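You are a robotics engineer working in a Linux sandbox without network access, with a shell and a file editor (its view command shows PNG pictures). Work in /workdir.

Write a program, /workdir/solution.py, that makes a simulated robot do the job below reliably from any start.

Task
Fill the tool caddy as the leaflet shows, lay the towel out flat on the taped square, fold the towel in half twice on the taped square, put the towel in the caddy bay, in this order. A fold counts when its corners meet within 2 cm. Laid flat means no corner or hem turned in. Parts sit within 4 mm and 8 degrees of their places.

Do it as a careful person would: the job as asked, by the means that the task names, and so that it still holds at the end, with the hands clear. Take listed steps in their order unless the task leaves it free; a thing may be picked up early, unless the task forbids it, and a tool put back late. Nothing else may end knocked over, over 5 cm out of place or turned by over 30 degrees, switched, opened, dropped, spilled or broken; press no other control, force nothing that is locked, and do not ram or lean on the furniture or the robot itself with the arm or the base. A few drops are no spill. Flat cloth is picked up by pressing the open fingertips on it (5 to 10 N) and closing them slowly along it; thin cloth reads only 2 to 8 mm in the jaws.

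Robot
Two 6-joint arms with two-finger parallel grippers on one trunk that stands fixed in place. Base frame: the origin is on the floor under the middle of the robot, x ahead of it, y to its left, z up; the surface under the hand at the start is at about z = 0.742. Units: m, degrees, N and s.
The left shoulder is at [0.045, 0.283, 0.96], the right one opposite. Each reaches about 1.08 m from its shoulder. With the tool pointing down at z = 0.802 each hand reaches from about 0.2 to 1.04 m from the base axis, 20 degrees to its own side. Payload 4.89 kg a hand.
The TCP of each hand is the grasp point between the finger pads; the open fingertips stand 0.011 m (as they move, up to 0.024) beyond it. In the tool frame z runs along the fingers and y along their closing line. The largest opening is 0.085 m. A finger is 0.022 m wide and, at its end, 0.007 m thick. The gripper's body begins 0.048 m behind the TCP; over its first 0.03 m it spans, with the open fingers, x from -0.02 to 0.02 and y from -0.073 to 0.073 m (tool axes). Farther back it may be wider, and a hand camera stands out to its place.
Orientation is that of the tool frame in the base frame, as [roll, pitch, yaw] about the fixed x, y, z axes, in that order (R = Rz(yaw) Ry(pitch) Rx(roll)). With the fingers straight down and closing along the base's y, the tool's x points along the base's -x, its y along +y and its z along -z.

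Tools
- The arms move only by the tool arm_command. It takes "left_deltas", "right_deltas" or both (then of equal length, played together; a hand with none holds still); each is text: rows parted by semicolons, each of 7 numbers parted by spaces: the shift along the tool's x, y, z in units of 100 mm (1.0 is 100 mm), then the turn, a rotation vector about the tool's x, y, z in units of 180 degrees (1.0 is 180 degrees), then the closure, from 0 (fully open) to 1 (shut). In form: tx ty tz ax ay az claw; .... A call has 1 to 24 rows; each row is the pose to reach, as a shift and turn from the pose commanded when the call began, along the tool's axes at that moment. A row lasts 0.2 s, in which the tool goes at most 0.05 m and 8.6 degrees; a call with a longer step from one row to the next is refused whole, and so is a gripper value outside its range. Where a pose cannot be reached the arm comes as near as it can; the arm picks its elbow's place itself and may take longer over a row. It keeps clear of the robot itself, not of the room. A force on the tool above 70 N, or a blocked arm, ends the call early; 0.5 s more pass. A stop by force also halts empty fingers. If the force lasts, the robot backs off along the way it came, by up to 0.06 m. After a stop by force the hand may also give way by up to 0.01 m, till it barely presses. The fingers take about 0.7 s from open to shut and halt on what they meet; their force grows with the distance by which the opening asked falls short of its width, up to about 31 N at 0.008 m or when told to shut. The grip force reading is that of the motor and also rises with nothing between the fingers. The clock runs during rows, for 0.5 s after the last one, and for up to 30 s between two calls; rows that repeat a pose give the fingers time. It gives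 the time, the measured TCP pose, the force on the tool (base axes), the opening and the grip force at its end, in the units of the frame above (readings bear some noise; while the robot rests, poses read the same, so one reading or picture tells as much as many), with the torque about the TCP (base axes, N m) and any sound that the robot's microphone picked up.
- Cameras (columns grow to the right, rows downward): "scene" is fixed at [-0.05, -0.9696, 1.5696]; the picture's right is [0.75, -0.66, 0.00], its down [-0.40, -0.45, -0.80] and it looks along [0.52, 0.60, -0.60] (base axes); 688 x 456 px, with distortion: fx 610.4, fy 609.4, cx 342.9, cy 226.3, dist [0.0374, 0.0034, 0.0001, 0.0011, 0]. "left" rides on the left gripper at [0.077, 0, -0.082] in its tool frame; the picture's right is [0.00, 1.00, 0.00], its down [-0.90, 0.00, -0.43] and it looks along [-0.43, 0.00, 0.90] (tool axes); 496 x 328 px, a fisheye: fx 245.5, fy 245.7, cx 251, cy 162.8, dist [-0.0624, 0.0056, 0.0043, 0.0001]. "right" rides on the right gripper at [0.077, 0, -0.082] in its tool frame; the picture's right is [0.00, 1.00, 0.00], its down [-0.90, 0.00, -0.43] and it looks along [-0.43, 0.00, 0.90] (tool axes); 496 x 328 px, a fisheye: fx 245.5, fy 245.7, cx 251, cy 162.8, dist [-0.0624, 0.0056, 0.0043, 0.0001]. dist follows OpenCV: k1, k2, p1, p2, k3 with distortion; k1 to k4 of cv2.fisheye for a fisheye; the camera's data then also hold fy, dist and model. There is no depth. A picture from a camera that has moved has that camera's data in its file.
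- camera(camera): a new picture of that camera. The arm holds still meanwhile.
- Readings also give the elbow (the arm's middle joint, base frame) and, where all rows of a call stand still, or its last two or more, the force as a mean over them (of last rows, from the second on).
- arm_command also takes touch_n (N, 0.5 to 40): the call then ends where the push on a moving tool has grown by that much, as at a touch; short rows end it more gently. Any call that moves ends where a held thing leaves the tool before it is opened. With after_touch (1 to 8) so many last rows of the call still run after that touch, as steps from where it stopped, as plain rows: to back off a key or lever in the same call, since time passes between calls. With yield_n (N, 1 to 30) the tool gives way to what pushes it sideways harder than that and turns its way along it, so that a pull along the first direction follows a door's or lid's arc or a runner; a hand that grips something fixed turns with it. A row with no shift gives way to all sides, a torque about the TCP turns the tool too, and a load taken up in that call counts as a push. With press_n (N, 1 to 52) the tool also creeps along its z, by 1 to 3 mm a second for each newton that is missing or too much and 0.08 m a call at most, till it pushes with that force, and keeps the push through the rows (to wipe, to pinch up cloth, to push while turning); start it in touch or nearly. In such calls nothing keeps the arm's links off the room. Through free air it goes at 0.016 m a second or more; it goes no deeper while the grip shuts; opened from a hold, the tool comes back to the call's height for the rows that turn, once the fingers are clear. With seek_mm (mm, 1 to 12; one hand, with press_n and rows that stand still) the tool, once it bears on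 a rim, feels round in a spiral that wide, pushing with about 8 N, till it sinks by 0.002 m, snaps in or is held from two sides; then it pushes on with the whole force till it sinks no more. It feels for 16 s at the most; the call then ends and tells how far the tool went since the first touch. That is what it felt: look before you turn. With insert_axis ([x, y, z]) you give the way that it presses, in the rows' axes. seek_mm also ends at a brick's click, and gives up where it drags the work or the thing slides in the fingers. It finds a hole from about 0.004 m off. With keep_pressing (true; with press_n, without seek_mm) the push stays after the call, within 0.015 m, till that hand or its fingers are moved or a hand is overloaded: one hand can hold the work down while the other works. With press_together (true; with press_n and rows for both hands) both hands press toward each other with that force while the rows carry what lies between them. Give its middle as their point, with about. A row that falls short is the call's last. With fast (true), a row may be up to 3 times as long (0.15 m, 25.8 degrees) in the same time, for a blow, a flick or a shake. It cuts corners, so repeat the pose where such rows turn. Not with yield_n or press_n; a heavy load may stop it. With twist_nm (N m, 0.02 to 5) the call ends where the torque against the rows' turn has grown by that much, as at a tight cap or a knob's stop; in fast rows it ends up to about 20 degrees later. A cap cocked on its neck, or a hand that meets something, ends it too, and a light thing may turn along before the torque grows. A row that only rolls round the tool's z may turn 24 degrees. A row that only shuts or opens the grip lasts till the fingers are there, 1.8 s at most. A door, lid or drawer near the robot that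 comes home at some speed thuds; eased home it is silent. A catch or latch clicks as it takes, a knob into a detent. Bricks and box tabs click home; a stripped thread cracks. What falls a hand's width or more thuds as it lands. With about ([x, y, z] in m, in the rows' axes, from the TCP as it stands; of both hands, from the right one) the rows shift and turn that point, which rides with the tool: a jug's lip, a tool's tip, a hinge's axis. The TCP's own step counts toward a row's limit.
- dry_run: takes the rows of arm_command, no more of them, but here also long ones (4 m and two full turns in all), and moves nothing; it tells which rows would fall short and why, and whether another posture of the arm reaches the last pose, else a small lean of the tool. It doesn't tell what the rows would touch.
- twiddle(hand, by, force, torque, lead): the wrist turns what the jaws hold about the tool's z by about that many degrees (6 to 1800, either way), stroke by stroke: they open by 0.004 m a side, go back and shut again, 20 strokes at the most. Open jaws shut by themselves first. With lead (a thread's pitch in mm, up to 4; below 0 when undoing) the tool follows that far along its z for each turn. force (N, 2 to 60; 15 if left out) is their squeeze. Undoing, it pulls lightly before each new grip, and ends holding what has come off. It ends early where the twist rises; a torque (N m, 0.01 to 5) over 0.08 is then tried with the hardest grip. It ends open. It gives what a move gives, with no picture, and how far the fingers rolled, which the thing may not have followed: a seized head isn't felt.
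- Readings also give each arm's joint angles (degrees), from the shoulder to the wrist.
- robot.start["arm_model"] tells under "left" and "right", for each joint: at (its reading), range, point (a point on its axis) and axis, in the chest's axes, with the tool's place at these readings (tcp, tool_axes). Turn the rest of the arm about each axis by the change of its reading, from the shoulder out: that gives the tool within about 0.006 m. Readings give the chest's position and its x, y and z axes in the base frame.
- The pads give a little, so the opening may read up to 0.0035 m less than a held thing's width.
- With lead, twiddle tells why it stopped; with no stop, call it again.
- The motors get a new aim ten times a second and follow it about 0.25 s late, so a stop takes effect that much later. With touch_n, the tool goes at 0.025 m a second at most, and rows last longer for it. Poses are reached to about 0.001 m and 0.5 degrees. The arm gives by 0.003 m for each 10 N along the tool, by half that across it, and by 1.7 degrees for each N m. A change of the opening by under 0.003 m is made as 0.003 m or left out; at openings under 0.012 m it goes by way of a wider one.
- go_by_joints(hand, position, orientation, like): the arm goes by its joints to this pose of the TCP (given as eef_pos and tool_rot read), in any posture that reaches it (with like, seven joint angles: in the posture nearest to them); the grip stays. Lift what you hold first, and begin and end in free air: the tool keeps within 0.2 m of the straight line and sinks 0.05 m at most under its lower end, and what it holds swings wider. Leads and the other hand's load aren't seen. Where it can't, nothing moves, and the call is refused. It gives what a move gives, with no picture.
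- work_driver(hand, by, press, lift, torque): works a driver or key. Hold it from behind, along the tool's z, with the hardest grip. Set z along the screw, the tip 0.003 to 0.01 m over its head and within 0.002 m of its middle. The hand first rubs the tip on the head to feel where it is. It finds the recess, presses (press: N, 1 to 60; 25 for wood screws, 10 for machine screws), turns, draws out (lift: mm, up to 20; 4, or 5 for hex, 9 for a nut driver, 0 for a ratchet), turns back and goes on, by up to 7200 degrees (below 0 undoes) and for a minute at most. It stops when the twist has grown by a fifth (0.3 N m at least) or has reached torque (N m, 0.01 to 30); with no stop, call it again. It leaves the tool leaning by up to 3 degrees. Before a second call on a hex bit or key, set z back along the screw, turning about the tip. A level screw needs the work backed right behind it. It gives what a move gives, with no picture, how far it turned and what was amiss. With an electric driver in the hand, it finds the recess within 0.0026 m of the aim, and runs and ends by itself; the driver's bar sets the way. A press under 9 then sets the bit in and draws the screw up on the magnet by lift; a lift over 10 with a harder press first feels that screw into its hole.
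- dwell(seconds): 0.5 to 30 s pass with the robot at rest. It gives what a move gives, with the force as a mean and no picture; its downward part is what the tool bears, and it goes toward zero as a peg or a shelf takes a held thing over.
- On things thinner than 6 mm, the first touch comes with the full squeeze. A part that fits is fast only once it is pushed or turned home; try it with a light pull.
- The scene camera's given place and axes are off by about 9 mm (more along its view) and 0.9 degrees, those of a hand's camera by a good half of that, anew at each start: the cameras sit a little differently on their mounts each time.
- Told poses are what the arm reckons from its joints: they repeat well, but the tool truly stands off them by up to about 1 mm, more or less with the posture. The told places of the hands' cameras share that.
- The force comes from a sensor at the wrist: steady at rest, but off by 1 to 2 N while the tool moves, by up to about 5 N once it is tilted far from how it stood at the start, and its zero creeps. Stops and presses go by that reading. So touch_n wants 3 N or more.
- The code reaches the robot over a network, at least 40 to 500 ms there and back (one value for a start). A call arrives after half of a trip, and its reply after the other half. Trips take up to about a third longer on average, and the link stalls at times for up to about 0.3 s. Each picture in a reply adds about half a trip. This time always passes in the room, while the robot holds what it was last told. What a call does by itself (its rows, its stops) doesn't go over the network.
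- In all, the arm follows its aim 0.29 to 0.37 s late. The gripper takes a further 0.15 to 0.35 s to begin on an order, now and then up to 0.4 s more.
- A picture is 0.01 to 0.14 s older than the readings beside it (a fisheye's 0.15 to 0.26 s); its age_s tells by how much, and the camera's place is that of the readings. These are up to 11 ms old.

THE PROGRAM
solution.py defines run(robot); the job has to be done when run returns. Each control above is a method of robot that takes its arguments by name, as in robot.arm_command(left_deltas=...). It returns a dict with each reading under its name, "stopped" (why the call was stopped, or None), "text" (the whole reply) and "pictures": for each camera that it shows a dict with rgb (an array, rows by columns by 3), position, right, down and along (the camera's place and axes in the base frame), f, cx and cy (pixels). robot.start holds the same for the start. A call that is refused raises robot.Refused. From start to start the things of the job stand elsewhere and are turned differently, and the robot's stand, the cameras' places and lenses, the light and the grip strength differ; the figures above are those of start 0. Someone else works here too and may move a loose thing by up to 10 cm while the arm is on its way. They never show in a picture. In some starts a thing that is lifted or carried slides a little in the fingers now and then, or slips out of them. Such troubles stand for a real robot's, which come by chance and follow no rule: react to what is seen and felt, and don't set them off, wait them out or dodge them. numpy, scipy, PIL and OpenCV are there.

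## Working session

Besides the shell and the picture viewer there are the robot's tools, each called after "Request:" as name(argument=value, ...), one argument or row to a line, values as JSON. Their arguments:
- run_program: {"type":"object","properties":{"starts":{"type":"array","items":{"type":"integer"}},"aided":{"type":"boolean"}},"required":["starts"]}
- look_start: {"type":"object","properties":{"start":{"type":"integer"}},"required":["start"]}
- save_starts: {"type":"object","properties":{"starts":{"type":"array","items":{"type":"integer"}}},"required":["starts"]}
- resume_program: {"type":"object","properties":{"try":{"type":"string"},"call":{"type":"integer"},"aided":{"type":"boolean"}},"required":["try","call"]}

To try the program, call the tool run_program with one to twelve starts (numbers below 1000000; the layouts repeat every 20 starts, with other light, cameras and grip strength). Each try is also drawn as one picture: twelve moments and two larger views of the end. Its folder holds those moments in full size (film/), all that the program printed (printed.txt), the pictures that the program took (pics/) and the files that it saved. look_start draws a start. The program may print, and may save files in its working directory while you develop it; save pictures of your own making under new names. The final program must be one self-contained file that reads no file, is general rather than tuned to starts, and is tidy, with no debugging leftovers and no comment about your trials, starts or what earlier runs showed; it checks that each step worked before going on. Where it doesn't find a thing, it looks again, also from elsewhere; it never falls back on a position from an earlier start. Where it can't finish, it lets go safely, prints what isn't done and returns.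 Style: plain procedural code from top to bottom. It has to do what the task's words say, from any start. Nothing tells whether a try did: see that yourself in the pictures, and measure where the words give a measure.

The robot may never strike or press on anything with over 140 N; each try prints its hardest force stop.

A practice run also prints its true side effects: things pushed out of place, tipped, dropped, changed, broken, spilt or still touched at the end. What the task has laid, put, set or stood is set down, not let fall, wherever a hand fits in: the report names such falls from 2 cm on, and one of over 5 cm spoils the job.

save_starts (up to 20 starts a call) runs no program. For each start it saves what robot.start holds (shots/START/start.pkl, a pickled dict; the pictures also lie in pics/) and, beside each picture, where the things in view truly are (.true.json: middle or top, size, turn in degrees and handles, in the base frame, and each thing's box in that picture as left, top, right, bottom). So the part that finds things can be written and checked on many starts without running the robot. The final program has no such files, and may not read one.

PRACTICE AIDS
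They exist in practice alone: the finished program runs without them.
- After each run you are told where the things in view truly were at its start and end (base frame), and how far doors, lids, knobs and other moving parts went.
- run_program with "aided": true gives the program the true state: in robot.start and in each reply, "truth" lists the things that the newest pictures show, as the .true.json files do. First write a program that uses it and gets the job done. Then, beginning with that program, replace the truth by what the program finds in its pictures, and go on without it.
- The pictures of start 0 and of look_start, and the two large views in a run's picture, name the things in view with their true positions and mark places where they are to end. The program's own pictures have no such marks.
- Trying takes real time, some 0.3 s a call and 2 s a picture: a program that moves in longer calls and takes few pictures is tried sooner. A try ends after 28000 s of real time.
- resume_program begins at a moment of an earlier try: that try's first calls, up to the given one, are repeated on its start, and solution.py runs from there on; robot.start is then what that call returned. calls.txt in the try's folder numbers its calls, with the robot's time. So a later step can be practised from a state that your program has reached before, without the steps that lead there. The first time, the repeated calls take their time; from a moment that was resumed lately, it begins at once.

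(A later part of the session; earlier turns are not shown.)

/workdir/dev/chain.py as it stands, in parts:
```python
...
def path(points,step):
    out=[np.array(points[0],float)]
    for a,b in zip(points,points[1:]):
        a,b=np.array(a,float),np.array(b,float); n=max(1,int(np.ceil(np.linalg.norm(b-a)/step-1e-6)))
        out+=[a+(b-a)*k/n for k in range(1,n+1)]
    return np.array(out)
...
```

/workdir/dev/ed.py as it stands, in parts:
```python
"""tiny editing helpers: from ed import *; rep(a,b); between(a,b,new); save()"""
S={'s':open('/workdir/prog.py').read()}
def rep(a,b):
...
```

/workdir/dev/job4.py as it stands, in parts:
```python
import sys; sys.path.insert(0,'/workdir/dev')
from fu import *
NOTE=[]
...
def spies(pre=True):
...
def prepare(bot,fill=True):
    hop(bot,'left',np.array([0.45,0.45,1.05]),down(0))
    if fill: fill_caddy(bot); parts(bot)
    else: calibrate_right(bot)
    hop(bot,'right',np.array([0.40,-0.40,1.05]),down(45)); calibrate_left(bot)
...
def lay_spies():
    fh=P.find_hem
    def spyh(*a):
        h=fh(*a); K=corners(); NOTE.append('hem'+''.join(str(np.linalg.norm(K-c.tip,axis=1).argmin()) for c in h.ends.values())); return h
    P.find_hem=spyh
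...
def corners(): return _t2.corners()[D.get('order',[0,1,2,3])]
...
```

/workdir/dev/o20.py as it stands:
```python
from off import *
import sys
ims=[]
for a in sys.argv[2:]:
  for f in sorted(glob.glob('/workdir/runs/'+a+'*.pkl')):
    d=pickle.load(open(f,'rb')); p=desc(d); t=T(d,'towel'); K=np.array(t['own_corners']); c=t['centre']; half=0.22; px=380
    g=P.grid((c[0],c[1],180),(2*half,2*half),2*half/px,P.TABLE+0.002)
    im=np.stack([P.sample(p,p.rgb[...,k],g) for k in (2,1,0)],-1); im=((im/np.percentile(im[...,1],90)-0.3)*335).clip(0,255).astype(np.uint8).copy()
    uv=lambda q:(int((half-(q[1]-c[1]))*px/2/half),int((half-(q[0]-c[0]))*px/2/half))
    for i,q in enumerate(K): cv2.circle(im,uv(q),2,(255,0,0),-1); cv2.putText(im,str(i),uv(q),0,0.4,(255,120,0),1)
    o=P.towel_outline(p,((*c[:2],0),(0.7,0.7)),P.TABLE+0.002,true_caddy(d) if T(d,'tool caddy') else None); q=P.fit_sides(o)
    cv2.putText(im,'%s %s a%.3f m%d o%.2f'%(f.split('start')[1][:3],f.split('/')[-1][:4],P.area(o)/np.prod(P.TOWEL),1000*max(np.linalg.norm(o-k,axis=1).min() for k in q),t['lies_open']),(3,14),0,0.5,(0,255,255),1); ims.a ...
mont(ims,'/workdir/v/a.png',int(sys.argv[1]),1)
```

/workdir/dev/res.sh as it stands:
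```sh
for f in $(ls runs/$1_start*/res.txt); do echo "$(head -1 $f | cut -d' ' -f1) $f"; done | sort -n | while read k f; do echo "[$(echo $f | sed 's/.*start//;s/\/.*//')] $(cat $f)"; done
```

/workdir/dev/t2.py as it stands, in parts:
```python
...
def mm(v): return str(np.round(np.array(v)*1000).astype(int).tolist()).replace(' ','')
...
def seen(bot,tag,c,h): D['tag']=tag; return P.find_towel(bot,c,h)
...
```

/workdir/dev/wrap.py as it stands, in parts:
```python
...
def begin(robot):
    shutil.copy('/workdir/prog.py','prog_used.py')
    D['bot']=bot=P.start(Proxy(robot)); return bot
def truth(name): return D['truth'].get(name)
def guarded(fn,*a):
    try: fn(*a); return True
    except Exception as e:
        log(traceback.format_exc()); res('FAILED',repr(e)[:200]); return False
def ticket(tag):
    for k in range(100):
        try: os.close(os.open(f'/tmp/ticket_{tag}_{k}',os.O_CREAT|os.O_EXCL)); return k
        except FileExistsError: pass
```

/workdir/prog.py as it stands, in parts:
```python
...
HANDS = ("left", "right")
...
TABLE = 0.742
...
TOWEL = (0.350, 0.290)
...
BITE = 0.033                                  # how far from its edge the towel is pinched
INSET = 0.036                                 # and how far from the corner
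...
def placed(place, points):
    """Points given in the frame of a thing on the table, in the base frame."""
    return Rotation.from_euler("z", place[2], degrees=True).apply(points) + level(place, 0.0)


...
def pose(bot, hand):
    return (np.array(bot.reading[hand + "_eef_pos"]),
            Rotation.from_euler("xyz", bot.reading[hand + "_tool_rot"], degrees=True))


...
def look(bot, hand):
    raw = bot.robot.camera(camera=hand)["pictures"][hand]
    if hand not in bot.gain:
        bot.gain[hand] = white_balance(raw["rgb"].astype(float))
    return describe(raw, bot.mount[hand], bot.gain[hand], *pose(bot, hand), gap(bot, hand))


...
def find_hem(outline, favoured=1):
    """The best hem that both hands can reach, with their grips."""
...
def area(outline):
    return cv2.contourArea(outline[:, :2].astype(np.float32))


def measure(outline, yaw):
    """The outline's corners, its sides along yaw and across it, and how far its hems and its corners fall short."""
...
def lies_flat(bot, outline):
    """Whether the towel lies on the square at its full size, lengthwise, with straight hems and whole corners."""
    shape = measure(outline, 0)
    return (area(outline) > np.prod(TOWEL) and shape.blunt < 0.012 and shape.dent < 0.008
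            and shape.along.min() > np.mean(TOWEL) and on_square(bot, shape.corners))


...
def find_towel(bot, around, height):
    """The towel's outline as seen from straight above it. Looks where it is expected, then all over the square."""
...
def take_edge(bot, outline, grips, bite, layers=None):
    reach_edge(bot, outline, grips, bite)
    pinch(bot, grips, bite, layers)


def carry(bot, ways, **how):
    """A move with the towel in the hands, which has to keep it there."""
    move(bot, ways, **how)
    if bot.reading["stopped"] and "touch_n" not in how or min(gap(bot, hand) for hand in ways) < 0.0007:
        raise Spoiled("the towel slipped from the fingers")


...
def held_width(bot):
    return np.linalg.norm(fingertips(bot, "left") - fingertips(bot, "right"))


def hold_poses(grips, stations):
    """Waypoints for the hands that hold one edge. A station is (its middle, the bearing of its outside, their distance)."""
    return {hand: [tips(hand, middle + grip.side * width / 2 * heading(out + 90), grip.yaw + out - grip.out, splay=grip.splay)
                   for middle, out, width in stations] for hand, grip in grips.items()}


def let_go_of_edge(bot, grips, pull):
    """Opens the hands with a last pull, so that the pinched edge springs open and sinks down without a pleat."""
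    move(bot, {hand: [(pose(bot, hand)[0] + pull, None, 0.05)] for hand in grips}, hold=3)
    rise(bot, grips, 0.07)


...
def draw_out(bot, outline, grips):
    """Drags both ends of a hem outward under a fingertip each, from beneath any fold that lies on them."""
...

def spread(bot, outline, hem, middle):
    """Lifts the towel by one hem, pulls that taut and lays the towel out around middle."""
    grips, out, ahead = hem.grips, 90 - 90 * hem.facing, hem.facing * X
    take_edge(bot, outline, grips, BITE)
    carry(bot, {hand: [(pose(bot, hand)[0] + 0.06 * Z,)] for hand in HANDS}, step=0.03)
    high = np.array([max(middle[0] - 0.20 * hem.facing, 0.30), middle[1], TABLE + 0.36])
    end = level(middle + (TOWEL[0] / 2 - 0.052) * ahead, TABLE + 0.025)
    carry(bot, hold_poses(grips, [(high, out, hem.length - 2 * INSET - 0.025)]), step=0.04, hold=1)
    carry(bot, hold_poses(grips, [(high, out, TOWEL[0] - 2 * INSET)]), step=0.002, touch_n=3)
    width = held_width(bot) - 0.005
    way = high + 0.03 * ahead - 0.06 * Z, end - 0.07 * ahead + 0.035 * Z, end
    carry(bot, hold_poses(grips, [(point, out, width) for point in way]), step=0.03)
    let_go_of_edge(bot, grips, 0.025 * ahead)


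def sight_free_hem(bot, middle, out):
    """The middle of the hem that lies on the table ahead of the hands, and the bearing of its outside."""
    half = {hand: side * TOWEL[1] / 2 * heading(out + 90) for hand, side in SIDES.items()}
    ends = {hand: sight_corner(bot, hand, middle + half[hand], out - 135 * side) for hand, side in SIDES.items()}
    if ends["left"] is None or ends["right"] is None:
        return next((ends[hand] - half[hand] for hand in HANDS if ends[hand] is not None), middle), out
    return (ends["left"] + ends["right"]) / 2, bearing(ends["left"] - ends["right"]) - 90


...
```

```bash
cd /workdir && cat dev/ed.py
python - <<'E'
import sys; sys.path.insert(0,'/workdir/dev')
import ed
s=open('/workdir/prog.py').read()
a=s.index('def spread(bot'); b=s.index('def sight_free_hem')
s=s[:a]+'''LAY = ((-0.13, 0.285), (-0.05, 0.245), (0.045, 0.14)), dict(step=0.025)


def spread(bot, outline, hem, middle):
    """Lifts the towel by one hem, pulls that taut and lays the towel out around middle, trailing its free hem."""
    grips, out, ahead = hem.grips, 90 - 90 * hem.facing, hem.facing * X
    take_edge(bot, outline, grips, BITE)
    carry(bot, {hand: [(pose(bot, hand)[0] + 0.06 * Z,)] for hand in HANDS}, step=0.03)

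    def stations(width, *steps):
        points = [middle + forward * ahead + height * Z for forward, height in steps]
        return hold_poses(grips, [(np.clip(point, [0.27, -1, 0], [0.87, 1, 2]), out, width) for point in points])

    carry(bot, stations(hem.length - 2 * INSET - 0.025, (-0.245, 0.36)), step=0.04, hold=1)
    carry(bot, stations(TOWEL[0] - 2 * INSET, (-0.245, 0.36)), step=0.002, touch_n=3)
    width = held_width(bot) - 0.005
    carry(bot, stations(width, (-0.245, 0.335)), step=0.015, hold=1)
    carry(bot, stations(width, *LAY[0]), hold=3, **LAY[1])
    sight_free_hem(bot, middle - 0.19 * ahead, out + 180)
    carry(bot, stations(width, (0.108, 0.06), (0.123, 0.025)), step=0.025)
    let_go_of_edge(bot, grips, 0.025 * ahead)


'''+s[b:]
open('/workdir/prog.py','w').write(s)
E
cat > solution.py <<'E'
import sys; sys.path.insert(0,'/workdir/dev')
from job4 import *
def job(bot):
    t=truth('towel')['centre']; k=ticket('z%d_%d'%(round(t[0]*50),round(t[1]*50))); 
    k=(k+round(t[0]*50))%3
    if k==1: P.LAY=P.LAY[0],dict(step=0.049)
    if k==2: P.LAY=((-0.14,0.31),(-0.04,0.23),(0.02,0.16),(0.045,0.14)),dict(step=0.14,fast=True)
    res(['slow','brisk','fast'][k])
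    lay_spies(); spies(False); prepare(bot,False)
    def spyf(bot,m,o):
        for h in HANDS: D['tag']='held'; look(bot,h)
    P.sight_free_hem=spyf
    middle=placed(bot.square,[0,0.03,TABLE]); o=P.find_towel(bot,middle-[0.07,0.09,0],0.35)
    P.draw_out(bot,o,P.find_hem(o).grips); o=P.find_towel(bot,o.mean(axis=0)+0.02*X,0.38); NOTE.clear()
    for fav in (1,-1,1):
        P.spread(bot,o,P.find_hem(o,fav),middle); o=seen(bot,'laid',middle,0.48); m=P.measure(o,0)
        NOTE.append('a%.3f d%d b%d x%s'%(P.area(o)/np.prod(TOWEL),1000*m.dent,1000*m.blunt,mm(m.corners.mean(axis=0)[:2]-middle[:2]))); P.lies_flat(bot,o)
def run(robot):
    guarded(job,begin(robot))
E
python -c "import ast;ast.parse(open('prog.py').read());ast.parse(open('solution.py').read())"
```

```text
"""tiny editing helpers: from ed import *; rep(a,b); between(a,b,new); save()"""
S={'s':open('/workdir/prog.py').read()}
def rep(a,b):
    assert a in S['s'],a
    S['s']=S['s'].replace(a,b)
def between(a,b,new):
    s=S['s']; i=s.index(a); j=s.index(b,i+1) if b else len(s); S['s']=s[:i]+new+s[j:]
def save():
    compile(S['s'],'prog.py','exec'); open('/workdir/prog.py','w').write(S['s'])
```

Request:
run_program(
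  starts=[467,487,507,466,486,506,482,502,522,443,440,414],
  aided=true,
)

```text
start 467: the program ran to its end; ended at 178 s after 106 calls; force stops 0; side effects: none; picture: runs/050_start467/film.png
truly, at the start (base frame, m): tool caddy middle [0.609, -0.26, 0.756], turned -100.0 degrees; agate mortar middle [0.486, -0.478, 0.761], turned -88.0 degrees; brass sieve middle [0.559, -0.475, 0.76], turned -88.0 degrees; agate pestle middle [0.617, -0.473, 0.783], turned -88.0 degrees; powder brush middle [0.668, -0.471, 0.797], turned -88.0 degrees; micro spatula middle [0.719, -0.469, 0.802], turned -88.0 degrees; towel middle [0.59, 0.035, 0.759], its own corners [[0.546, -0.03, 0.743], [0.525, 0.073, 0.756], [0.586, 0.193, 0.744], [0.682, -0.026, 0.743]], 32% lying open; taped square top [0.65, 0.11, 0.742], turned -90.0 degrees; caddy bay top [0.573, -0.253, 0.746], turned -100.0 degrees; grinding kit leaflet middle [0.918, -0.371, 0.875], turned -95.0 degrees; white drying tray middle [0.599, -0.474, 0.754], turned -88.0 degrees
truly, at the end (base frame, m): tool caddy middle [0.609, -0.26, 0.756], turned -100.0 degrees; agate mortar middle [0.486, -0.478, 0.761], turned -88.0 degrees; brass sieve middle [0.559, -0.475, 0.76], turned -88.0 degrees; agate pestle middle [0.617, -0.473, 0.783], turned -88.0 degrees; powder brush middle [0.668, -0.471, 0.797], turned -88.0 degrees; micro spatula middle [0.719, -0.469, 0.802], turned -88.0 degrees; towel middle [0.634, 0.14, 0.743], its own corners [[0.458, -0.011, 0.743], [0.457, 0.284, 0.743], [0.808, 0.291, 0.746], [0.81, -0.003, 0.746]], 99% lying open; taped square top [0.65, 0.11, 0.742], turned -90.0 degrees; caddy bay top [0.573, -0.253, 0.746], turned -100.0 degrees; white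 drying tray middle [0.599, -0.474, 0.754], turned -88.0 degrees

start 487: the program ran to its end; ended at 191 s after 105 calls; force stops 0; side effects: none; picture: runs/050_start487/film.png
truly, at the start (base frame, m): tool caddy middle [0.609, -0.26, 0.756], turned -100.0 degrees; agate mortar middle [0.486, -0.478, 0.761], turned -88.0 degrees; brass sieve middle [0.559, -0.475, 0.76], turned -88.0 degrees; agate pestle middle [0.617, -0.473, 0.783], turned -88.0 degrees; powder brush middle [0.668, -0.471, 0.797], turned -88.0 degrees; micro spatula middle [0.719, -0.469, 0.802], turned -88.0 degrees; towel middle [0.59, 0.035, 0.759], its own corners [[0.546, -0.03, 0.743], [0.525, 0.073, 0.756], [0.586, 0.193, 0.744], [0.682, -0.026, 0.743]], 32% lying open; taped square top [0.65, 0.11, 0.742], turned -90.0 degrees; caddy bay top [0.573, -0.253, 0.746], turned -100.0 degrees; white drying tray middle [0.599, -0.474, 0.754], turned -88.0 degrees; grinding kit leaflet middle [0.918, -0.371, 0.875], turned -95.0 degrees
truly, at the end (base frame, m): tool caddy middle [0.609, -0.26, 0.756], turned -100.0 degrees; agate mortar middle [0.486, -0.478, 0.761], turned -88.0 degrees; brass sieve middle [0.559, -0.475, 0.76], turned -88.0 degrees; agate pestle middle [0.617, -0.473, 0.783], turned -88.0 degrees; powder brush middle [0.668, -0.471, 0.797], turned -88.0 degrees; micro spatula middle [0.719, -0.469, 0.802], turned -88.0 degrees; towel middle [0.641, 0.134, 0.743], its own corners [[0.464, -0.014, 0.743], [0.465, 0.281, 0.743], [0.819, 0.278, 0.748], [0.816, -0.007, 0.743]], 99% lying open; taped square top [0.65, 0.11, 0.742], turned -90.0 degrees; caddy bay top [0.573, -0.253, 0.746], turned -100.0 degrees; white drying tray middle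 [0.599, -0.474, 0.754], turned -88.0 degrees

start 507: the program ran to its end; ended at 198 s after 107 calls; force stops 0; side effects: none; picture: runs/050_start507/film.png
truly, at the start (base frame, m): tool caddy middle [0.609, -0.26, 0.756], turned -100.0 degrees; agate mortar middle [0.486, -0.478, 0.761], turned -88.0 degrees; brass sieve middle [0.559, -0.475, 0.76], turned -88.0 degrees; agate pestle middle [0.617, -0.473, 0.783], turned -88.0 degrees; powder brush middle [0.668, -0.471, 0.797], turned -88.0 degrees; micro spatula middle [0.719, -0.469, 0.802], turned -88.0 degrees; towel middle [0.59, 0.035, 0.759], its own corners [[0.546, -0.03, 0.743], [0.525, 0.073, 0.756], [0.586, 0.193, 0.744], [0.682, -0.026, 0.743]], 32% lying open; taped square top [0.65, 0.11, 0.742], turned -90.0 degrees; caddy bay top [0.573, -0.253, 0.746], turned -100.0 degrees; white drying tray middle [0.599, -0.474, 0.754], turned -88.0 degrees; grinding kit leaflet middle [0.918, -0.371, 0.875], turned -95.0 degrees
truly, at the end (base frame, m): tool caddy middle [0.609, -0.26, 0.756], turned -100.0 degrees; agate mortar middle [0.486, -0.478, 0.761], turned -88.0 degrees; brass sieve middle [0.559, -0.475, 0.76], turned -88.0 degrees; agate pestle middle [0.617, -0.473, 0.783], turned -88.0 degrees; powder brush middle [0.668, -0.471, 0.797], turned -88.0 degrees; micro spatula middle [0.719, -0.469, 0.802], turned -88.0 degrees; towel middle [0.631, 0.137, 0.743], its own corners [[0.455, -0.012, 0.743], [0.454, 0.278, 0.743], [0.806, 0.286, 0.746], [0.803, -0.01, 0.745]], 98% lying open; taped square top [0.65, 0.11, 0.742], turned -90.0 degrees; caddy bay top [0.573, -0.253, 0.746], turned -100.0 degrees; white drying tray middle [0.599, -0.474, 0.754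], turned -88.0 degrees

start 466: the program ran to its end; ended at 203 s after 115 calls; force stops 0; side effects: none; picture: runs/050_start466/film.png
truly, at the start (base frame, m): tool caddy middle [0.627, -0.119, 0.756], turned -92.0 degrees; agate mortar middle [0.485, -0.328, 0.761], turned -91.0 degrees; brass sieve middle [0.558, -0.329, 0.76], turned -91.0 degrees; agate pestle middle [0.616, -0.329, 0.783], turned -91.0 degrees; powder brush middle [0.667, -0.33, 0.797], turned -91.0 degrees; micro spatula middle [0.718, -0.33, 0.802], turned -91.0 degrees; towel middle [0.572, 0.261, 0.759], its own corners [[0.525, 0.195, 0.743], [0.511, 0.3, 0.743], [0.59, 0.402, 0.743], [0.658, 0.211, 0.743]], 32% lying open; taped square top [0.65, 0.26, 0.742], turned -90.0 degrees; caddy bay top [0.591, -0.117, 0.746], turned -92.0 degrees; white drying tray middle [0.598, -0.329, 0.754], turned -91.0 degrees; grinding kit leaflet middle [0.914, -0.254, 0.875], turned -93.0 degrees
truly, at the end (base frame, m): tool caddy middle [0.627, -0.119, 0.756], turned -92.0 degrees; agate mortar middle [0.485, -0.328, 0.761], turned -91.0 degrees; brass sieve middle [0.558, -0.329, 0.76], turned -91.0 degrees; agate pestle middle [0.616, -0.329, 0.783], turned -91.0 degrees; powder brush middle [0.667, -0.33, 0.797], turned -91.0 degrees; micro spatula middle [0.718, -0.33, 0.802], turned -91.0 degrees; towel middle [0.643, 0.283, 0.743], its own corners [[0.469, 0.131, 0.743], [0.464, 0.423, 0.743], [0.815, 0.435, 0.743], [0.818, 0.142, 0.744]], 98% lying open; taped square top [0.65, 0.26, 0.742], turned -90.0 degrees; caddy bay top [0.591, -0.117, 0.746], turned -92.0 degrees; white drying tray middle [0.598, -0.329, 0.754], turned -91.0 degrees

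start 486: the program ran to its end; ended at 198 s after 112 calls; force stops 0; side effects: none; picture: runs/050_start486/film.png
truly, at the start (base frame, m): tool caddy middle [0.627, -0.119, 0.756], turned -92.0 degrees; agate mortar middle [0.485, -0.328, 0.761], turned -91.0 degrees; brass sieve middle [0.558, -0.329, 0.76], turned -91.0 degrees; agate pestle middle [0.616, -0.329, 0.783], turned -91.0 degrees; powder brush middle [0.667, -0.33, 0.797], turned -91.0 degrees; micro spatula middle [0.718, -0.33, 0.802], turned -91.0 degrees; towel middle [0.572, 0.261, 0.759], its own corners [[0.525, 0.195, 0.743], [0.511, 0.3, 0.743], [0.59, 0.402, 0.743], [0.658, 0.211, 0.743]], 32% lying open; taped square top [0.65, 0.26, 0.742], turned -90.0 degrees; caddy bay top [0.591, -0.117, 0.746], turned -92.0 degrees; white drying tray middle [0.598, -0.329, 0.754], turned -91.0 degrees; grinding kit leaflet middle [0.914, -0.254, 0.875], turned -93.0 degrees
truly, at the end (base frame, m): tool caddy middle [0.627, -0.119, 0.756], turned -92.0 degrees; agate mortar middle [0.485, -0.328, 0.761], turned -91.0 degrees; brass sieve middle [0.558, -0.329, 0.76], turned -91.0 degrees; agate pestle middle [0.616, -0.329, 0.783], turned -91.0 degrees; powder brush middle [0.667, -0.33, 0.797], turned -91.0 degrees; micro spatula middle [0.718, -0.33, 0.802], turned -91.0 degrees; towel middle [0.644, 0.29, 0.744], its own corners [[0.464, 0.147, 0.743], [0.474, 0.444, 0.743], [0.822, 0.431, 0.744], [0.813, 0.155, 0.763]], 97% lying open; taped square top [0.65, 0.26, 0.742], turned -90.0 degrees; caddy bay top [0.591, -0.117, 0.746], turned -92.0 degrees; white drying tray middle [0.598, -0.329, 0.754], turned -91.0 degrees

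start 506: the program ran to its end; ended at 199 s after 112 calls; force stops 0; side effects: none; picture: runs/050_start506/film.png
truly, at the start (base frame, m): tool caddy middle [0.627, -0.119, 0.756], turned -92.0 degrees; agate mortar middle [0.485, -0.328, 0.761], turned -91.0 degrees; brass sieve middle [0.558, -0.329, 0.76], turned -91.0 degrees; agate pestle middle [0.616, -0.329, 0.783], turned -91.0 degrees; powder brush middle [0.667, -0.33, 0.797], turned -91.0 degrees; micro spatula middle [0.718, -0.33, 0.802], turned -91.0 degrees; towel middle [0.572, 0.261, 0.759], its own corners [[0.525, 0.195, 0.743], [0.511, 0.3, 0.743], [0.59, 0.402, 0.743], [0.658, 0.211, 0.743]], 32% lying open; taped square top [0.65, 0.26, 0.742], turned -90.0 degrees; caddy bay top [0.591, -0.117, 0.746], turned -92.0 degrees; white drying tray middle [0.598, -0.329, 0.754], turned -91.0 degrees; grinding kit leaflet middle [0.914, -0.254, 0.875], turned -93.0 degrees
truly, at the end (base frame, m): tool caddy middle [0.627, -0.119, 0.756], turned -92.0 degrees; agate mortar middle [0.485, -0.328, 0.761], turned -91.0 degrees; brass sieve middle [0.558, -0.329, 0.76], turned -91.0 degrees; agate pestle middle [0.616, -0.329, 0.783], turned -91.0 degrees; powder brush middle [0.667, -0.33, 0.797], turned -91.0 degrees; micro spatula middle [0.718, -0.33, 0.802], turned -91.0 degrees; towel middle [0.634, 0.29, 0.743], its own corners [[0.46, 0.139, 0.743], [0.457, 0.436, 0.743], [0.807, 0.44, 0.743], [0.809, 0.148, 0.744]], 98% lying open; taped square top [0.65, 0.26, 0.742], turned -90.0 degrees; caddy bay top [0.591, -0.117, 0.746], turned -92.0 degrees; white drying tray middle [0.598, -0.329, 0.754], turned -91.0 degrees

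start 482: the program ran to its end; ended at 182 s after 110 calls; force stops 0; side effects: none; picture: runs/050_start482/film.png
truly, at the start (base frame, m): tool caddy middle [0.447, -0.068, 0.756], turned -161.0 degrees; agate mortar middle [0.327, -0.325, 0.761], turned -90.0 degrees; brass sieve middle [0.4, -0.325, 0.76], turned -90.0 degrees; agate pestle middle [0.458, -0.325, 0.783], turned -90.0 degrees; powder brush middle [0.509, -0.325, 0.797], turned -90.0 degrees; micro spatula middle [0.56, -0.325, 0.802], turned -90.0 degrees; towel middle [0.4, 0.183, 0.759], its own corners [[0.331, 0.112, 0.743], [0.33, 0.197, 0.762], [0.423, 0.341, 0.743], [0.489, 0.111, 0.764]], 33% lying open; taped square top [0.5, 0.26, 0.742], turned -90.0 degrees; caddy bay top [0.435, -0.034, 0.746], turned -161.0 degrees; grinding kit leaflet middle [0.755, -0.2, 0.875], turned -98.0 degrees; white drying tray middle [0.44, -0.325, 0.754], turned -90.0 degrees
truly, at the end (base frame, m): tool caddy middle [0.447, -0.068, 0.756], turned -161.0 degrees; agate mortar middle [0.327, -0.325, 0.761], turned -90.0 degrees; brass sieve middle [0.4, -0.325, 0.76], turned -90.0 degrees; agate pestle middle [0.458, -0.325, 0.783], turned -90.0 degrees; powder brush middle [0.509, -0.325, 0.797], turned -90.0 degrees; micro spatula middle [0.56, -0.325, 0.802], turned -90.0 degrees; towel middle [0.486, 0.292, 0.743], its own corners [[0.303, 0.149, 0.743], [0.319, 0.443, 0.748], [0.668, 0.434, 0.746], [0.655, 0.143, 0.744]], 98% lying open; taped square top [0.5, 0.26, 0.742], turned -90.0 degrees; caddy bay top [0.435, -0.034, 0.746], turned -161.0 degrees; white drying tray middle [0.44, -0.325, 0.754], turned -90.0 degrees; grinding kit leaflet middle [0.755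, -0.2, 0.875], turned -98.0 degrees

start 502: the program ran to its end; ended at 116 s after 74 calls; force stops 0; side effects: gk towel is still touched; picture: runs/050_start502/film.png
truly, at the start (base frame, m): tool caddy middle [0.447, -0.068, 0.756], turned -161.0 degrees; agate mortar middle [0.327, -0.325, 0.761], turned -90.0 degrees; brass sieve middle [0.4, -0.325, 0.76], turned -90.0 degrees; agate pestle middle [0.458, -0.325, 0.783], turned -90.0 degrees; powder brush middle [0.509, -0.325, 0.797], turned -90.0 degrees; micro spatula middle [0.56, -0.325, 0.802], turned -90.0 degrees; towel middle [0.4, 0.183, 0.759], its own corners [[0.331, 0.112, 0.743], [0.33, 0.197, 0.762], [0.423, 0.341, 0.743], [0.489, 0.111, 0.764]], 33% lying open; taped square top [0.5, 0.26, 0.742], turned -90.0 degrees; caddy bay top [0.435, -0.034, 0.746], turned -161.0 degrees; grinding kit leaflet middle [0.755, -0.2, 0.875], turned -98.0 degrees; white drying tray middle [0.44, -0.325, 0.754], turned -90.0 degrees
truly, at the end (base frame, m): tool caddy middle [0.447, -0.068, 0.756], turned -161.0 degrees; brass sieve middle [0.4, -0.325, 0.76], turned -90.0 degrees; agate pestle middle [0.458, -0.325, 0.783], turned -90.0 degrees; powder brush middle [0.509, -0.325, 0.797], turned -90.0 degrees; micro spatula middle [0.56, -0.325, 0.802], turned -90.0 degrees; towel middle [0.492, 0.29, 0.75], its own corners [[0.303, 0.163, 0.743], [0.352, 0.432, 0.802], [0.674, 0.424, 0.743], [0.656, 0.134, 0.748]], 93% lying open; taped square top [0.5, 0.26, 0.742], turned -90.0 degrees; caddy bay top [0.435, -0.034, 0.746], turned -161.0 degrees

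start 522: the program ran to its end; ended at 109 s after 76 calls; force stops 0; side effects: gk towel is still touched; picture: runs/050_start522/film.png
truly, at the start (base frame, m): tool caddy middle [0.447, -0.068, 0.756], turned -161.0 degrees; agate mortar middle [0.327, -0.325, 0.761], turned -90.0 degrees; brass sieve middle [0.4, -0.325, 0.76], turned -90.0 degrees; agate pestle middle [0.458, -0.325, 0.783], turned -90.0 degrees; powder brush middle [0.509, -0.325, 0.797], turned -90.0 degrees; micro spatula middle [0.56, -0.325, 0.802], turned -90.0 degrees; towel middle [0.4, 0.183, 0.759], its own corners [[0.331, 0.112, 0.743], [0.33, 0.197, 0.762], [0.423, 0.341, 0.743], [0.489, 0.111, 0.764]], 33% lying open; taped square top [0.5, 0.26, 0.742], turned -90.0 degrees; caddy bay top [0.435, -0.034, 0.746], turned -161.0 degrees; grinding kit leaflet middle [0.755, -0.2, 0.875], turned -98.0 degrees; white drying tray middle [0.44, -0.325, 0.754], turned -90.0 degrees
truly, at the end (base frame, m): tool caddy middle [0.447, -0.068, 0.756], turned -161.0 degrees; agate pestle middle [0.458, -0.325, 0.783], turned -90.0 degrees; powder brush middle [0.509, -0.325, 0.797], turned -90.0 degrees; micro spatula middle [0.56, -0.325, 0.802], turned -90.0 degrees; towel middle [0.481, 0.276, 0.75], its own corners [[0.327, 0.14, 0.809], [0.309, 0.415, 0.749], [0.665, 0.412, 0.744], [0.646, 0.125, 0.748]], 93% lying open; taped square top [0.5, 0.26, 0.742], turned -90.0 degrees; caddy bay top [0.435, -0.034, 0.746], turned -161.0 degrees

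start 443: the program ran to its end; ended at 219 s after 109 calls; force stops 0; side effects: none; picture: runs/050_start443/film.png
truly, at the start (base frame, m): tool caddy middle [0.522, -0.098, 0.756], turned 178.0 degrees; agate mortar middle [0.377, -0.325, 0.761], turned -90.0 degrees; brass sieve middle [0.45, -0.325, 0.76], turned -90.0 degrees; agate pestle middle [0.508, -0.325, 0.783], turned -90.0 degrees; powder brush middle [0.559, -0.325, 0.797], turned -90.0 degrees; micro spatula middle [0.61, -0.325, 0.802], turned -90.0 degrees; towel middle [0.438, 0.155, 0.758], its own corners [[0.396, 0.101, 0.743], [0.373, 0.196, 0.757], [0.438, 0.306, 0.743], [0.537, 0.076, 0.743]], 32% lying open; taped square top [0.55, 0.26, 0.742], turned -90.0 degrees; caddy bay top [0.524, -0.062, 0.746], turned 178.0 degrees; grinding kit leaflet middle [0.825, -0.132, 0.875], turned -96.0 degrees; white drying tray middle [0.49, -0.325, 0.754], turned -90.0 degrees
truly, at the end (base frame, m): tool caddy middle [0.522, -0.098, 0.756], turned 178.0 degrees; agate mortar middle [0.377, -0.325, 0.761], turned -90.0 degrees; brass sieve middle [0.45, -0.325, 0.76], turned -90.0 degrees; agate pestle middle [0.508, -0.325, 0.783], turned -90.0 degrees; powder brush middle [0.559, -0.325, 0.797], turned -90.0 degrees; micro spatula middle [0.61, -0.325, 0.802], turned -90.0 degrees; towel middle [0.542, 0.286, 0.743], its own corners [[0.363, 0.139, 0.743], [0.37, 0.435, 0.743], [0.718, 0.432, 0.746], [0.714, 0.142, 0.745]], 97% lying open; taped square top [0.55, 0.26, 0.742], turned -90.0 degrees; caddy bay top [0.524, -0.062, 0.746], turned 178.0 degrees; white drying tray middle [0.49, -0.325, 0.754], turned -90.0 degrees

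start 440: the program ran to its end; ended at 207 s after 120 calls; force stops 0; side effects: none; picture: runs/050_start440/film.png
truly, at the start (base frame, m): tool caddy middle [0.571, -0.225, 0.756], turned -93.0 degrees; agate mortar middle [0.483, -0.424, 0.761], turned -94.0 degrees; brass sieve middle [0.556, -0.428, 0.76], turned -94.0 degrees; agate pestle middle [0.613, -0.432, 0.783], turned -94.0 degrees; powder brush middle [0.664, -0.436, 0.797], turned -94.0 degrees; micro spatula middle [0.715, -0.439, 0.802], turned -94.0 degrees; towel middle [0.616, 0.095, 0.76], its own corners [[0.59, 0.02, 0.743], [0.549, 0.111, 0.743], [0.603, 0.226, 0.743], [0.725, 0.074, 0.743]], 30% lying open; taped square top [0.65, 0.16, 0.742], turned -90.0 degrees; caddy bay top [0.534, -0.223, 0.746], turned -93.0 degrees; white drying tray middle [0.595, -0.431, 0.754], turned -94.0 degrees; grinding kit leaflet middle [0.891, -0.361, 0.875], turned -95.0 degrees
truly, at the end (base frame, m): tool caddy middle [0.571, -0.225, 0.756], turned -93.0 degrees; agate mortar middle [0.483, -0.424, 0.761], turned -94.0 degrees; brass sieve middle [0.556, -0.428, 0.76], turned -94.0 degrees; agate pestle middle [0.613, -0.432, 0.783], turned -94.0 degrees; powder brush middle [0.664, -0.436, 0.797], turned -94.0 degrees; micro spatula middle [0.715, -0.439, 0.802], turned -94.0 degrees; towel middle [0.662, 0.187, 0.744], its own corners [[0.805, 0.34, 0.743], [0.771, 0.056, 0.744], [0.495, 0.03, 0.743], [0.483, 0.325, 0.743]], 90% lying open; taped square top [0.65, 0.16, 0.742], turned -90.0 degrees; caddy bay top [0.534, -0.223, 0.746], turned -93.0 degrees; white drying tray middle [0.595, -0.431, 0.754], turned -94.0 degrees

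start 414: the program ran to its end; ended at 230 s after 117 calls; force stops 0; side effects: none; picture: runs/050_start414/film.png
truly, at the start (base frame, m): tool caddy middle [0.587, -0.17, 0.756], turned -87.0 degrees; agate mortar middle [0.475, -0.381, 0.761], turned -86.0 degrees; brass sieve middle [0.548, -0.375, 0.76], turned -86.0 degrees; agate pestle middle [0.606, -0.371, 0.783], turned -86.0 degrees; powder brush middle [0.657, -0.367, 0.797], turned -86.0 degrees; micro spatula middle [0.707, -0.363, 0.802], turned -86.0 degrees; towel middle [0.594, 0.152, 0.758], its own corners [[0.543, 0.095, 0.743], [0.514, 0.178, 0.744], [0.6, 0.307, 0.743], [0.693, 0.071, 0.743]], 32% lying open; taped square top [0.65, 0.21, 0.742], turned -90.0 degrees; caddy bay top [0.55, -0.172, 0.746], turned -87.0 degrees; white drying tray middle [0.588, -0.372, 0.754], turned -86.0 degrees; grinding kit leaflet middle [0.915, -0.261, 0.875], turned -79.0 degrees
truly, at the end (base frame, m): tool caddy middle [0.587, -0.17, 0.756], turned -87.0 degrees; agate mortar middle [0.475, -0.381, 0.761], turned -86.0 degrees; brass sieve middle [0.548, -0.375, 0.76], turned -86.0 degrees; agate pestle middle [0.606, -0.371, 0.783], turned -86.0 degrees; powder brush middle [0.657, -0.367, 0.797], turned -86.0 degrees; micro spatula middle [0.707, -0.363, 0.802], turned -86.0 degrees; towel middle [0.632, 0.234, 0.743], its own corners [[0.458, 0.081, 0.743], [0.453, 0.375, 0.743], [0.801, 0.388, 0.747], [0.807, 0.095, 0.743]], 98% lying open; taped square top [0.65, 0.21, 0.742], turned -90.0 degrees; caddy bay top [0.55, -0.172, 0.746], turned -87.0 degrees; white drying tray middle [0.588, -0.372, 0.754], turned -86.0 degrees
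```

```bash
cd /workdir; bash dev/res.sh 050
```

```text
[440] brisk
lay False z[13,1,1,1] open 0.64 top 37 hem03 g[29,29] a0.687 d18 b12 x[51,-27]
lay False z[1,11,1,1] open 0.92 top 15 hem23 g[29,23] a0.964 d4 b3 x[1,1]
lay False z[1,2,1,1] open 0.90 top 18 hem10 g[44,31] a0.948 d3 b5 x[-1,-5]
[443] brisk
lay True z[1,1,7,1] open 0.98 top 13 hem32 g[29,23] a1.018 d7 b3 x[-14,-1]
lay True z[2,1,1,1] open 0.99 top 13 hem01 g[23,23] a1.041 d7 b6 x[19,3]
lay True z[1,1,4,3] open 0.97 top 10 hem32 g[29,29] a1.033 d4 b4 x[-10,-5]
[486] brisk
lay True z[1,1,1,12] open 0.97 top 12 hem32 g[23,23] a1.030 d3 b3 x[-8,-3]
lay True z[2,2,1,11] open 0.99 top 14 hem01 g[23,23] a1.036 d6 b7 x[10,4]
lay False z[1,1,2,21] open 0.97 top 21 hem32 g[29,23] a1.029 d8 b8 x[-9,-1]
[487] brisk
lay False z[1,1,15,1] open 0.93 top 18 hem32 g[35,25] a0.975 d27 b6 x[-14,-2]
lay False z[3,2,11,1] open 0.96 top 14 hem01 g[27,27] a1.030 d9 b9 x[19,6]
lay True z[1,1,6,1] open 0.99 top 11 hem32 g[27,25] a1.038 d3 b4 x[-10,-6]
[502] brisk
lay True z[1,5,2,5] open 0.95 top 14 hem32 g[29,23] a1.007 d3 b5 x[-6,-6]
FAILED Spoiled('the towel slipped from the fingers')
[467] fast
lay True z[4,1,4,5] open 0.98 top 9 hem32 g[25,25] a1.032 d3 b4 x[-14,1]
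lay True z[2,2,1,4] open 0.98 top 14 hem01 g[28,28] a1.040 d5 b6 x[9,6]
lay True z[1,1,4,4] open 0.99 top 10 hem32 g[25,40] a1.049 d4 b5 x[-18,1]
[506] fast
lay True z[1,1,1,2] open 0.98 top 12 hem32 g[23,23] a1.023 d3 b4 x[-9,-12]
lay True z[3,2,1,2] open 0.98 top 15 hem01 g[23,27] a1.023 d7 b6 x[13,-1]
lay True z[1,1,1,2] open 0.98 top 11 hem32 g[42,27] a1.031 d3 b3 x[-20,-1]
[522] fast
lay True z[1,7,2,9] open 0.97 top 12 hem32 g[28,28] a1.025 d5 b3 x[-13,-7]
FAILED Spoiled('the towel slipped from the fingers')
[414] slow
lay True z[1,1,5,1] open 0.97 top 12 hem32 g[28,28] a1.020 d3 b3 x[-10,-1]
lay True z[2,1,3,1] open 0.98 top 11 hem01 g[28,25] a1.030 d4 b5 x[7,5]
lay True z[1,1,5,1] open 0.98 top 11 hem32 g[25,40] a1.027 d4 b2 x[-21,-7]
[466] slow
lay False z[1,1,1,2] open 0.90 top 23 hem32 g[28,28] a0.943 d28 b7 x[-5,-12]
lay True z[2,1,1,1] open 0.98 top 14 hem01 g[28,24] a1.029 d5 b6 x[12,7]
lay True z[1,1,1,2] open 0.98 top 11 hem32 g[28,32] a1.034 d3 b3 x[-10,-9]
[482] slow
lay True z[2,6,6,3] open 0.97 top 15 hem32 g[36,20] a1.016 d6 b3 x[-8,-10]
lay True z[1,8,2,2] open 0.99 top 11 hem01 g[28,25] a1.043 d4 b6 x[10,8]
lay True z[1,6,4,2] open 0.98 top 10 hem32 g[36,25] a1.039 d3 b3 x[-16,0]
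[507] slow
lay True z[5,1,4,3] open 0.98 top 12 hem32 g[36,27] a1.028 d5 b6 x[-8,-6]
lay True z[3,2,1,2] open 0.98 top 13 hem01 g[27,23] a1.031 d7 b8 x[6,3]
lay True z[1,1,4,3] open 0.98 top 12 hem32 g[36,32] a1.040 d4 b5 x[-20,-4]
```

```bash
cd /workdir; for s in 502 522; do grep -v Traceback runs/050_start$s/log.txt | grep -E '^ *[0-9]+ ' | tail -9 | cut -c1-330; done; ls runs/050_start440 | grep pkl | tail -22 | tr '\n' ' '; cd dev; python o20.py 4 050_start440/p01[3-9]_left_find 050_start440/p0*_laid 050_start487/p0*_laid 050_start466/p0*_laid
```

```text
 65  100.2  259 hover              l [0.5145,0.2912,1.1259] F[0.0,0.2,-0.6] gap 0.0853 g0 | r [0.4007,-0.3189,1.0196] F[0.3,0.2,-0.2] gap 0.0848 g0  
 66  104.3  264 hover              l [0.3367,0.4054,0.814] F[-0.5,-0.2,0.0] gap 0.0489 g0 | r [0.3132,0.1825,0.8132] F[0.1,-0.5,0.2] gap 0.0497 g0  
 67   pic 23 left still_there
 68   pic 24 right still_there
 69  106.8  270 touch_down         l [0.3386,0.4049,0.7665] F[-0.2,-0.2,-0.5] gap 0.0489 g0 | r [0.3118,0.1835,0.7667] F[0.0,-0.4,0.1] gap 0.0497 g0  
 70  108.1  274 press_evenly       l [0.3394,0.4053,0.7634] F[-0.6,-0.8,13.8] T[-0.03,0.24,-0.03] R[178.9,-0.2,87.6] gap 0.0504 g3 | r [0.3122,0.1834,0.7639] F[-1.2,-2.2,9.6] T[-0.06,0.06,0.02] R[-178.6,0.3,-97.2] gap 0.0499 g2 {'press_n': 7} 
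 71  109.5  278 press_evenly       l [0.3393,0.4053,0.7635] F[-1.5,-0.5,8.0] T[0.0,0.12,-0.03] R[178.8,-0.2,87.6] gap 0.0499 g2 | r [0.3123,0.1834,0.7641] F[-0.4,-1.2,5.3] T[-0.01,0.05,0.03] R[-178.6,0.2,-97.2] gap 0.0499 g1 {'press_n': 7} 
 72  113.3  294 pinch              l [0.3592,0.4037,0.767] F[0.4,-0.8,10.4] T[0.08,-0.11,-0.03] R[177.7,0.1,87.6] gap 0.0029 g7 | r [0.3325,0.1809,0.7676] F[-1.6,-1.4,11.2] T[-0.06,-0.09,0.0] R[-177.0,0.4,-97.2] gap 0.0008 g1 {'press_n': 7} 
 74  116.2  310 carry              l [0.3589,0.4041,0.8261] F[-0.8,-0.4,-0.9] gap 0.0029 g6 | r [0.3325,0.1802,0.8247] F[-0.6,-0.1,-0.5] gap 0.0000 g0  
 67   98.6  283 hover              l [0.3251,0.3982,0.8134] F[0.6,0.1,0.4] gap 0.0496 g0 | r [0.3087,0.1728,0.8123] F[-0.1,0.0,0.1] gap 0.0496 g0  
 68   pic 23 left still_there
 69   pic 24 right still_there
 70   99.7  287 touch_down         l [0.3266,0.3985,0.8011] F[0.1,0.2,0.6] gap 0.0496 g0 | r [0.3094,0.1739,0.7936] F[0.4,-0.2,0.0] gap 0.0496 g0  ["left hand out of reach, approached as far as the arm can: row 1 (row 1: the arm would meet the robot's body; short by 0.007 m and 1.0 degrees)"]
 71  100.9  289 press_evenly       l [0.3263,0.3983,0.7947] F[0.0,-0.1,0.7] T[0.02,0.02,0.0] R[179.2,0.0,90.8] gap 0.0496 g0 | r [0.3102,0.1732,0.7862] F[-0.1,0.2,0.5] T[-0.02,-0.01,0.02] R[-178.4,0.1,-94.2] gap 0.0496 g0 {'press_n': 7} 
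 72  102.2  290 press_evenly       l [0.3261,0.399,0.7895] F[0.3,0.0,0.5] T[0.0,0.04,0.0] R[179.2,0.0,90.8] gap 0.0496 g0 | r [0.31,0.1735,0.7777] F[-0.4,0.3,0.3] T[-0.05,-0.06,0.0] R[-178.4,0.1,-94.2] gap 0.0496 g0 {'press_n': 7} 
 73  103.5  292 press_evenly       l [0.3283,0.3995,0.7845] F[-0.1,-0.1,0.4] T[0.01,-0.01,0.0] R[179.1,-0.1,90.8] gap 0.0496 g0 | r [0.3104,0.1737,0.7704] F[0.1,0.3,0.3] T[-0.05,0.02,0.01] R[-177.9,0.2,-94.2] gap 0.0496 g0 {'press_n': 7} 
 74  106.7  306 pinch              l [0.3472,0.3995,0.7674] F[-0.1,0.3,1.4] T[0.01,0.01,-0.01] R[178.5,-0.2,90.8] gap 0.0000 g19 | r [0.3316,0.1723,0.767] F[-1.4,0.9,7.1] T[-0.09,-0.01,-0.02] R[-175.7,0.2,-94.2] gap 0.0028 g9 {'press_n': 7} 
 76  109.5  321 carry              l [0.3465,0.3992,0.8267] F[0.1,0.0,-0.1] gap 0.0000 g19 | r [0.3321,0.1722,0.8239] F[0.1,0.2,-0.2] gap 0.0028 g9  
p014_left_find_towel.pkl p015_left_still_there.pkl p016_right_still_there.pkl p017_left_find_towel.pkl p018_left_still_there.pkl p019_right_still_there.pkl p020_left_held.pkl p021_right_held.pkl p022_left_laid.pkl p023_left_find_towel.pkl p024_left_find_towel.pkl p025_left_still_there.pkl p026_right_still_there.pkl p027_left_held.pkl p028_right_held.pkl p029_left_laid.pkl p030_left_find_towel.pkl p031_left_still_there.pkl p032_right_still_there.pkl p033_left_held.pkl p034_right_held.pkl p035_left_laid.pkl 
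```

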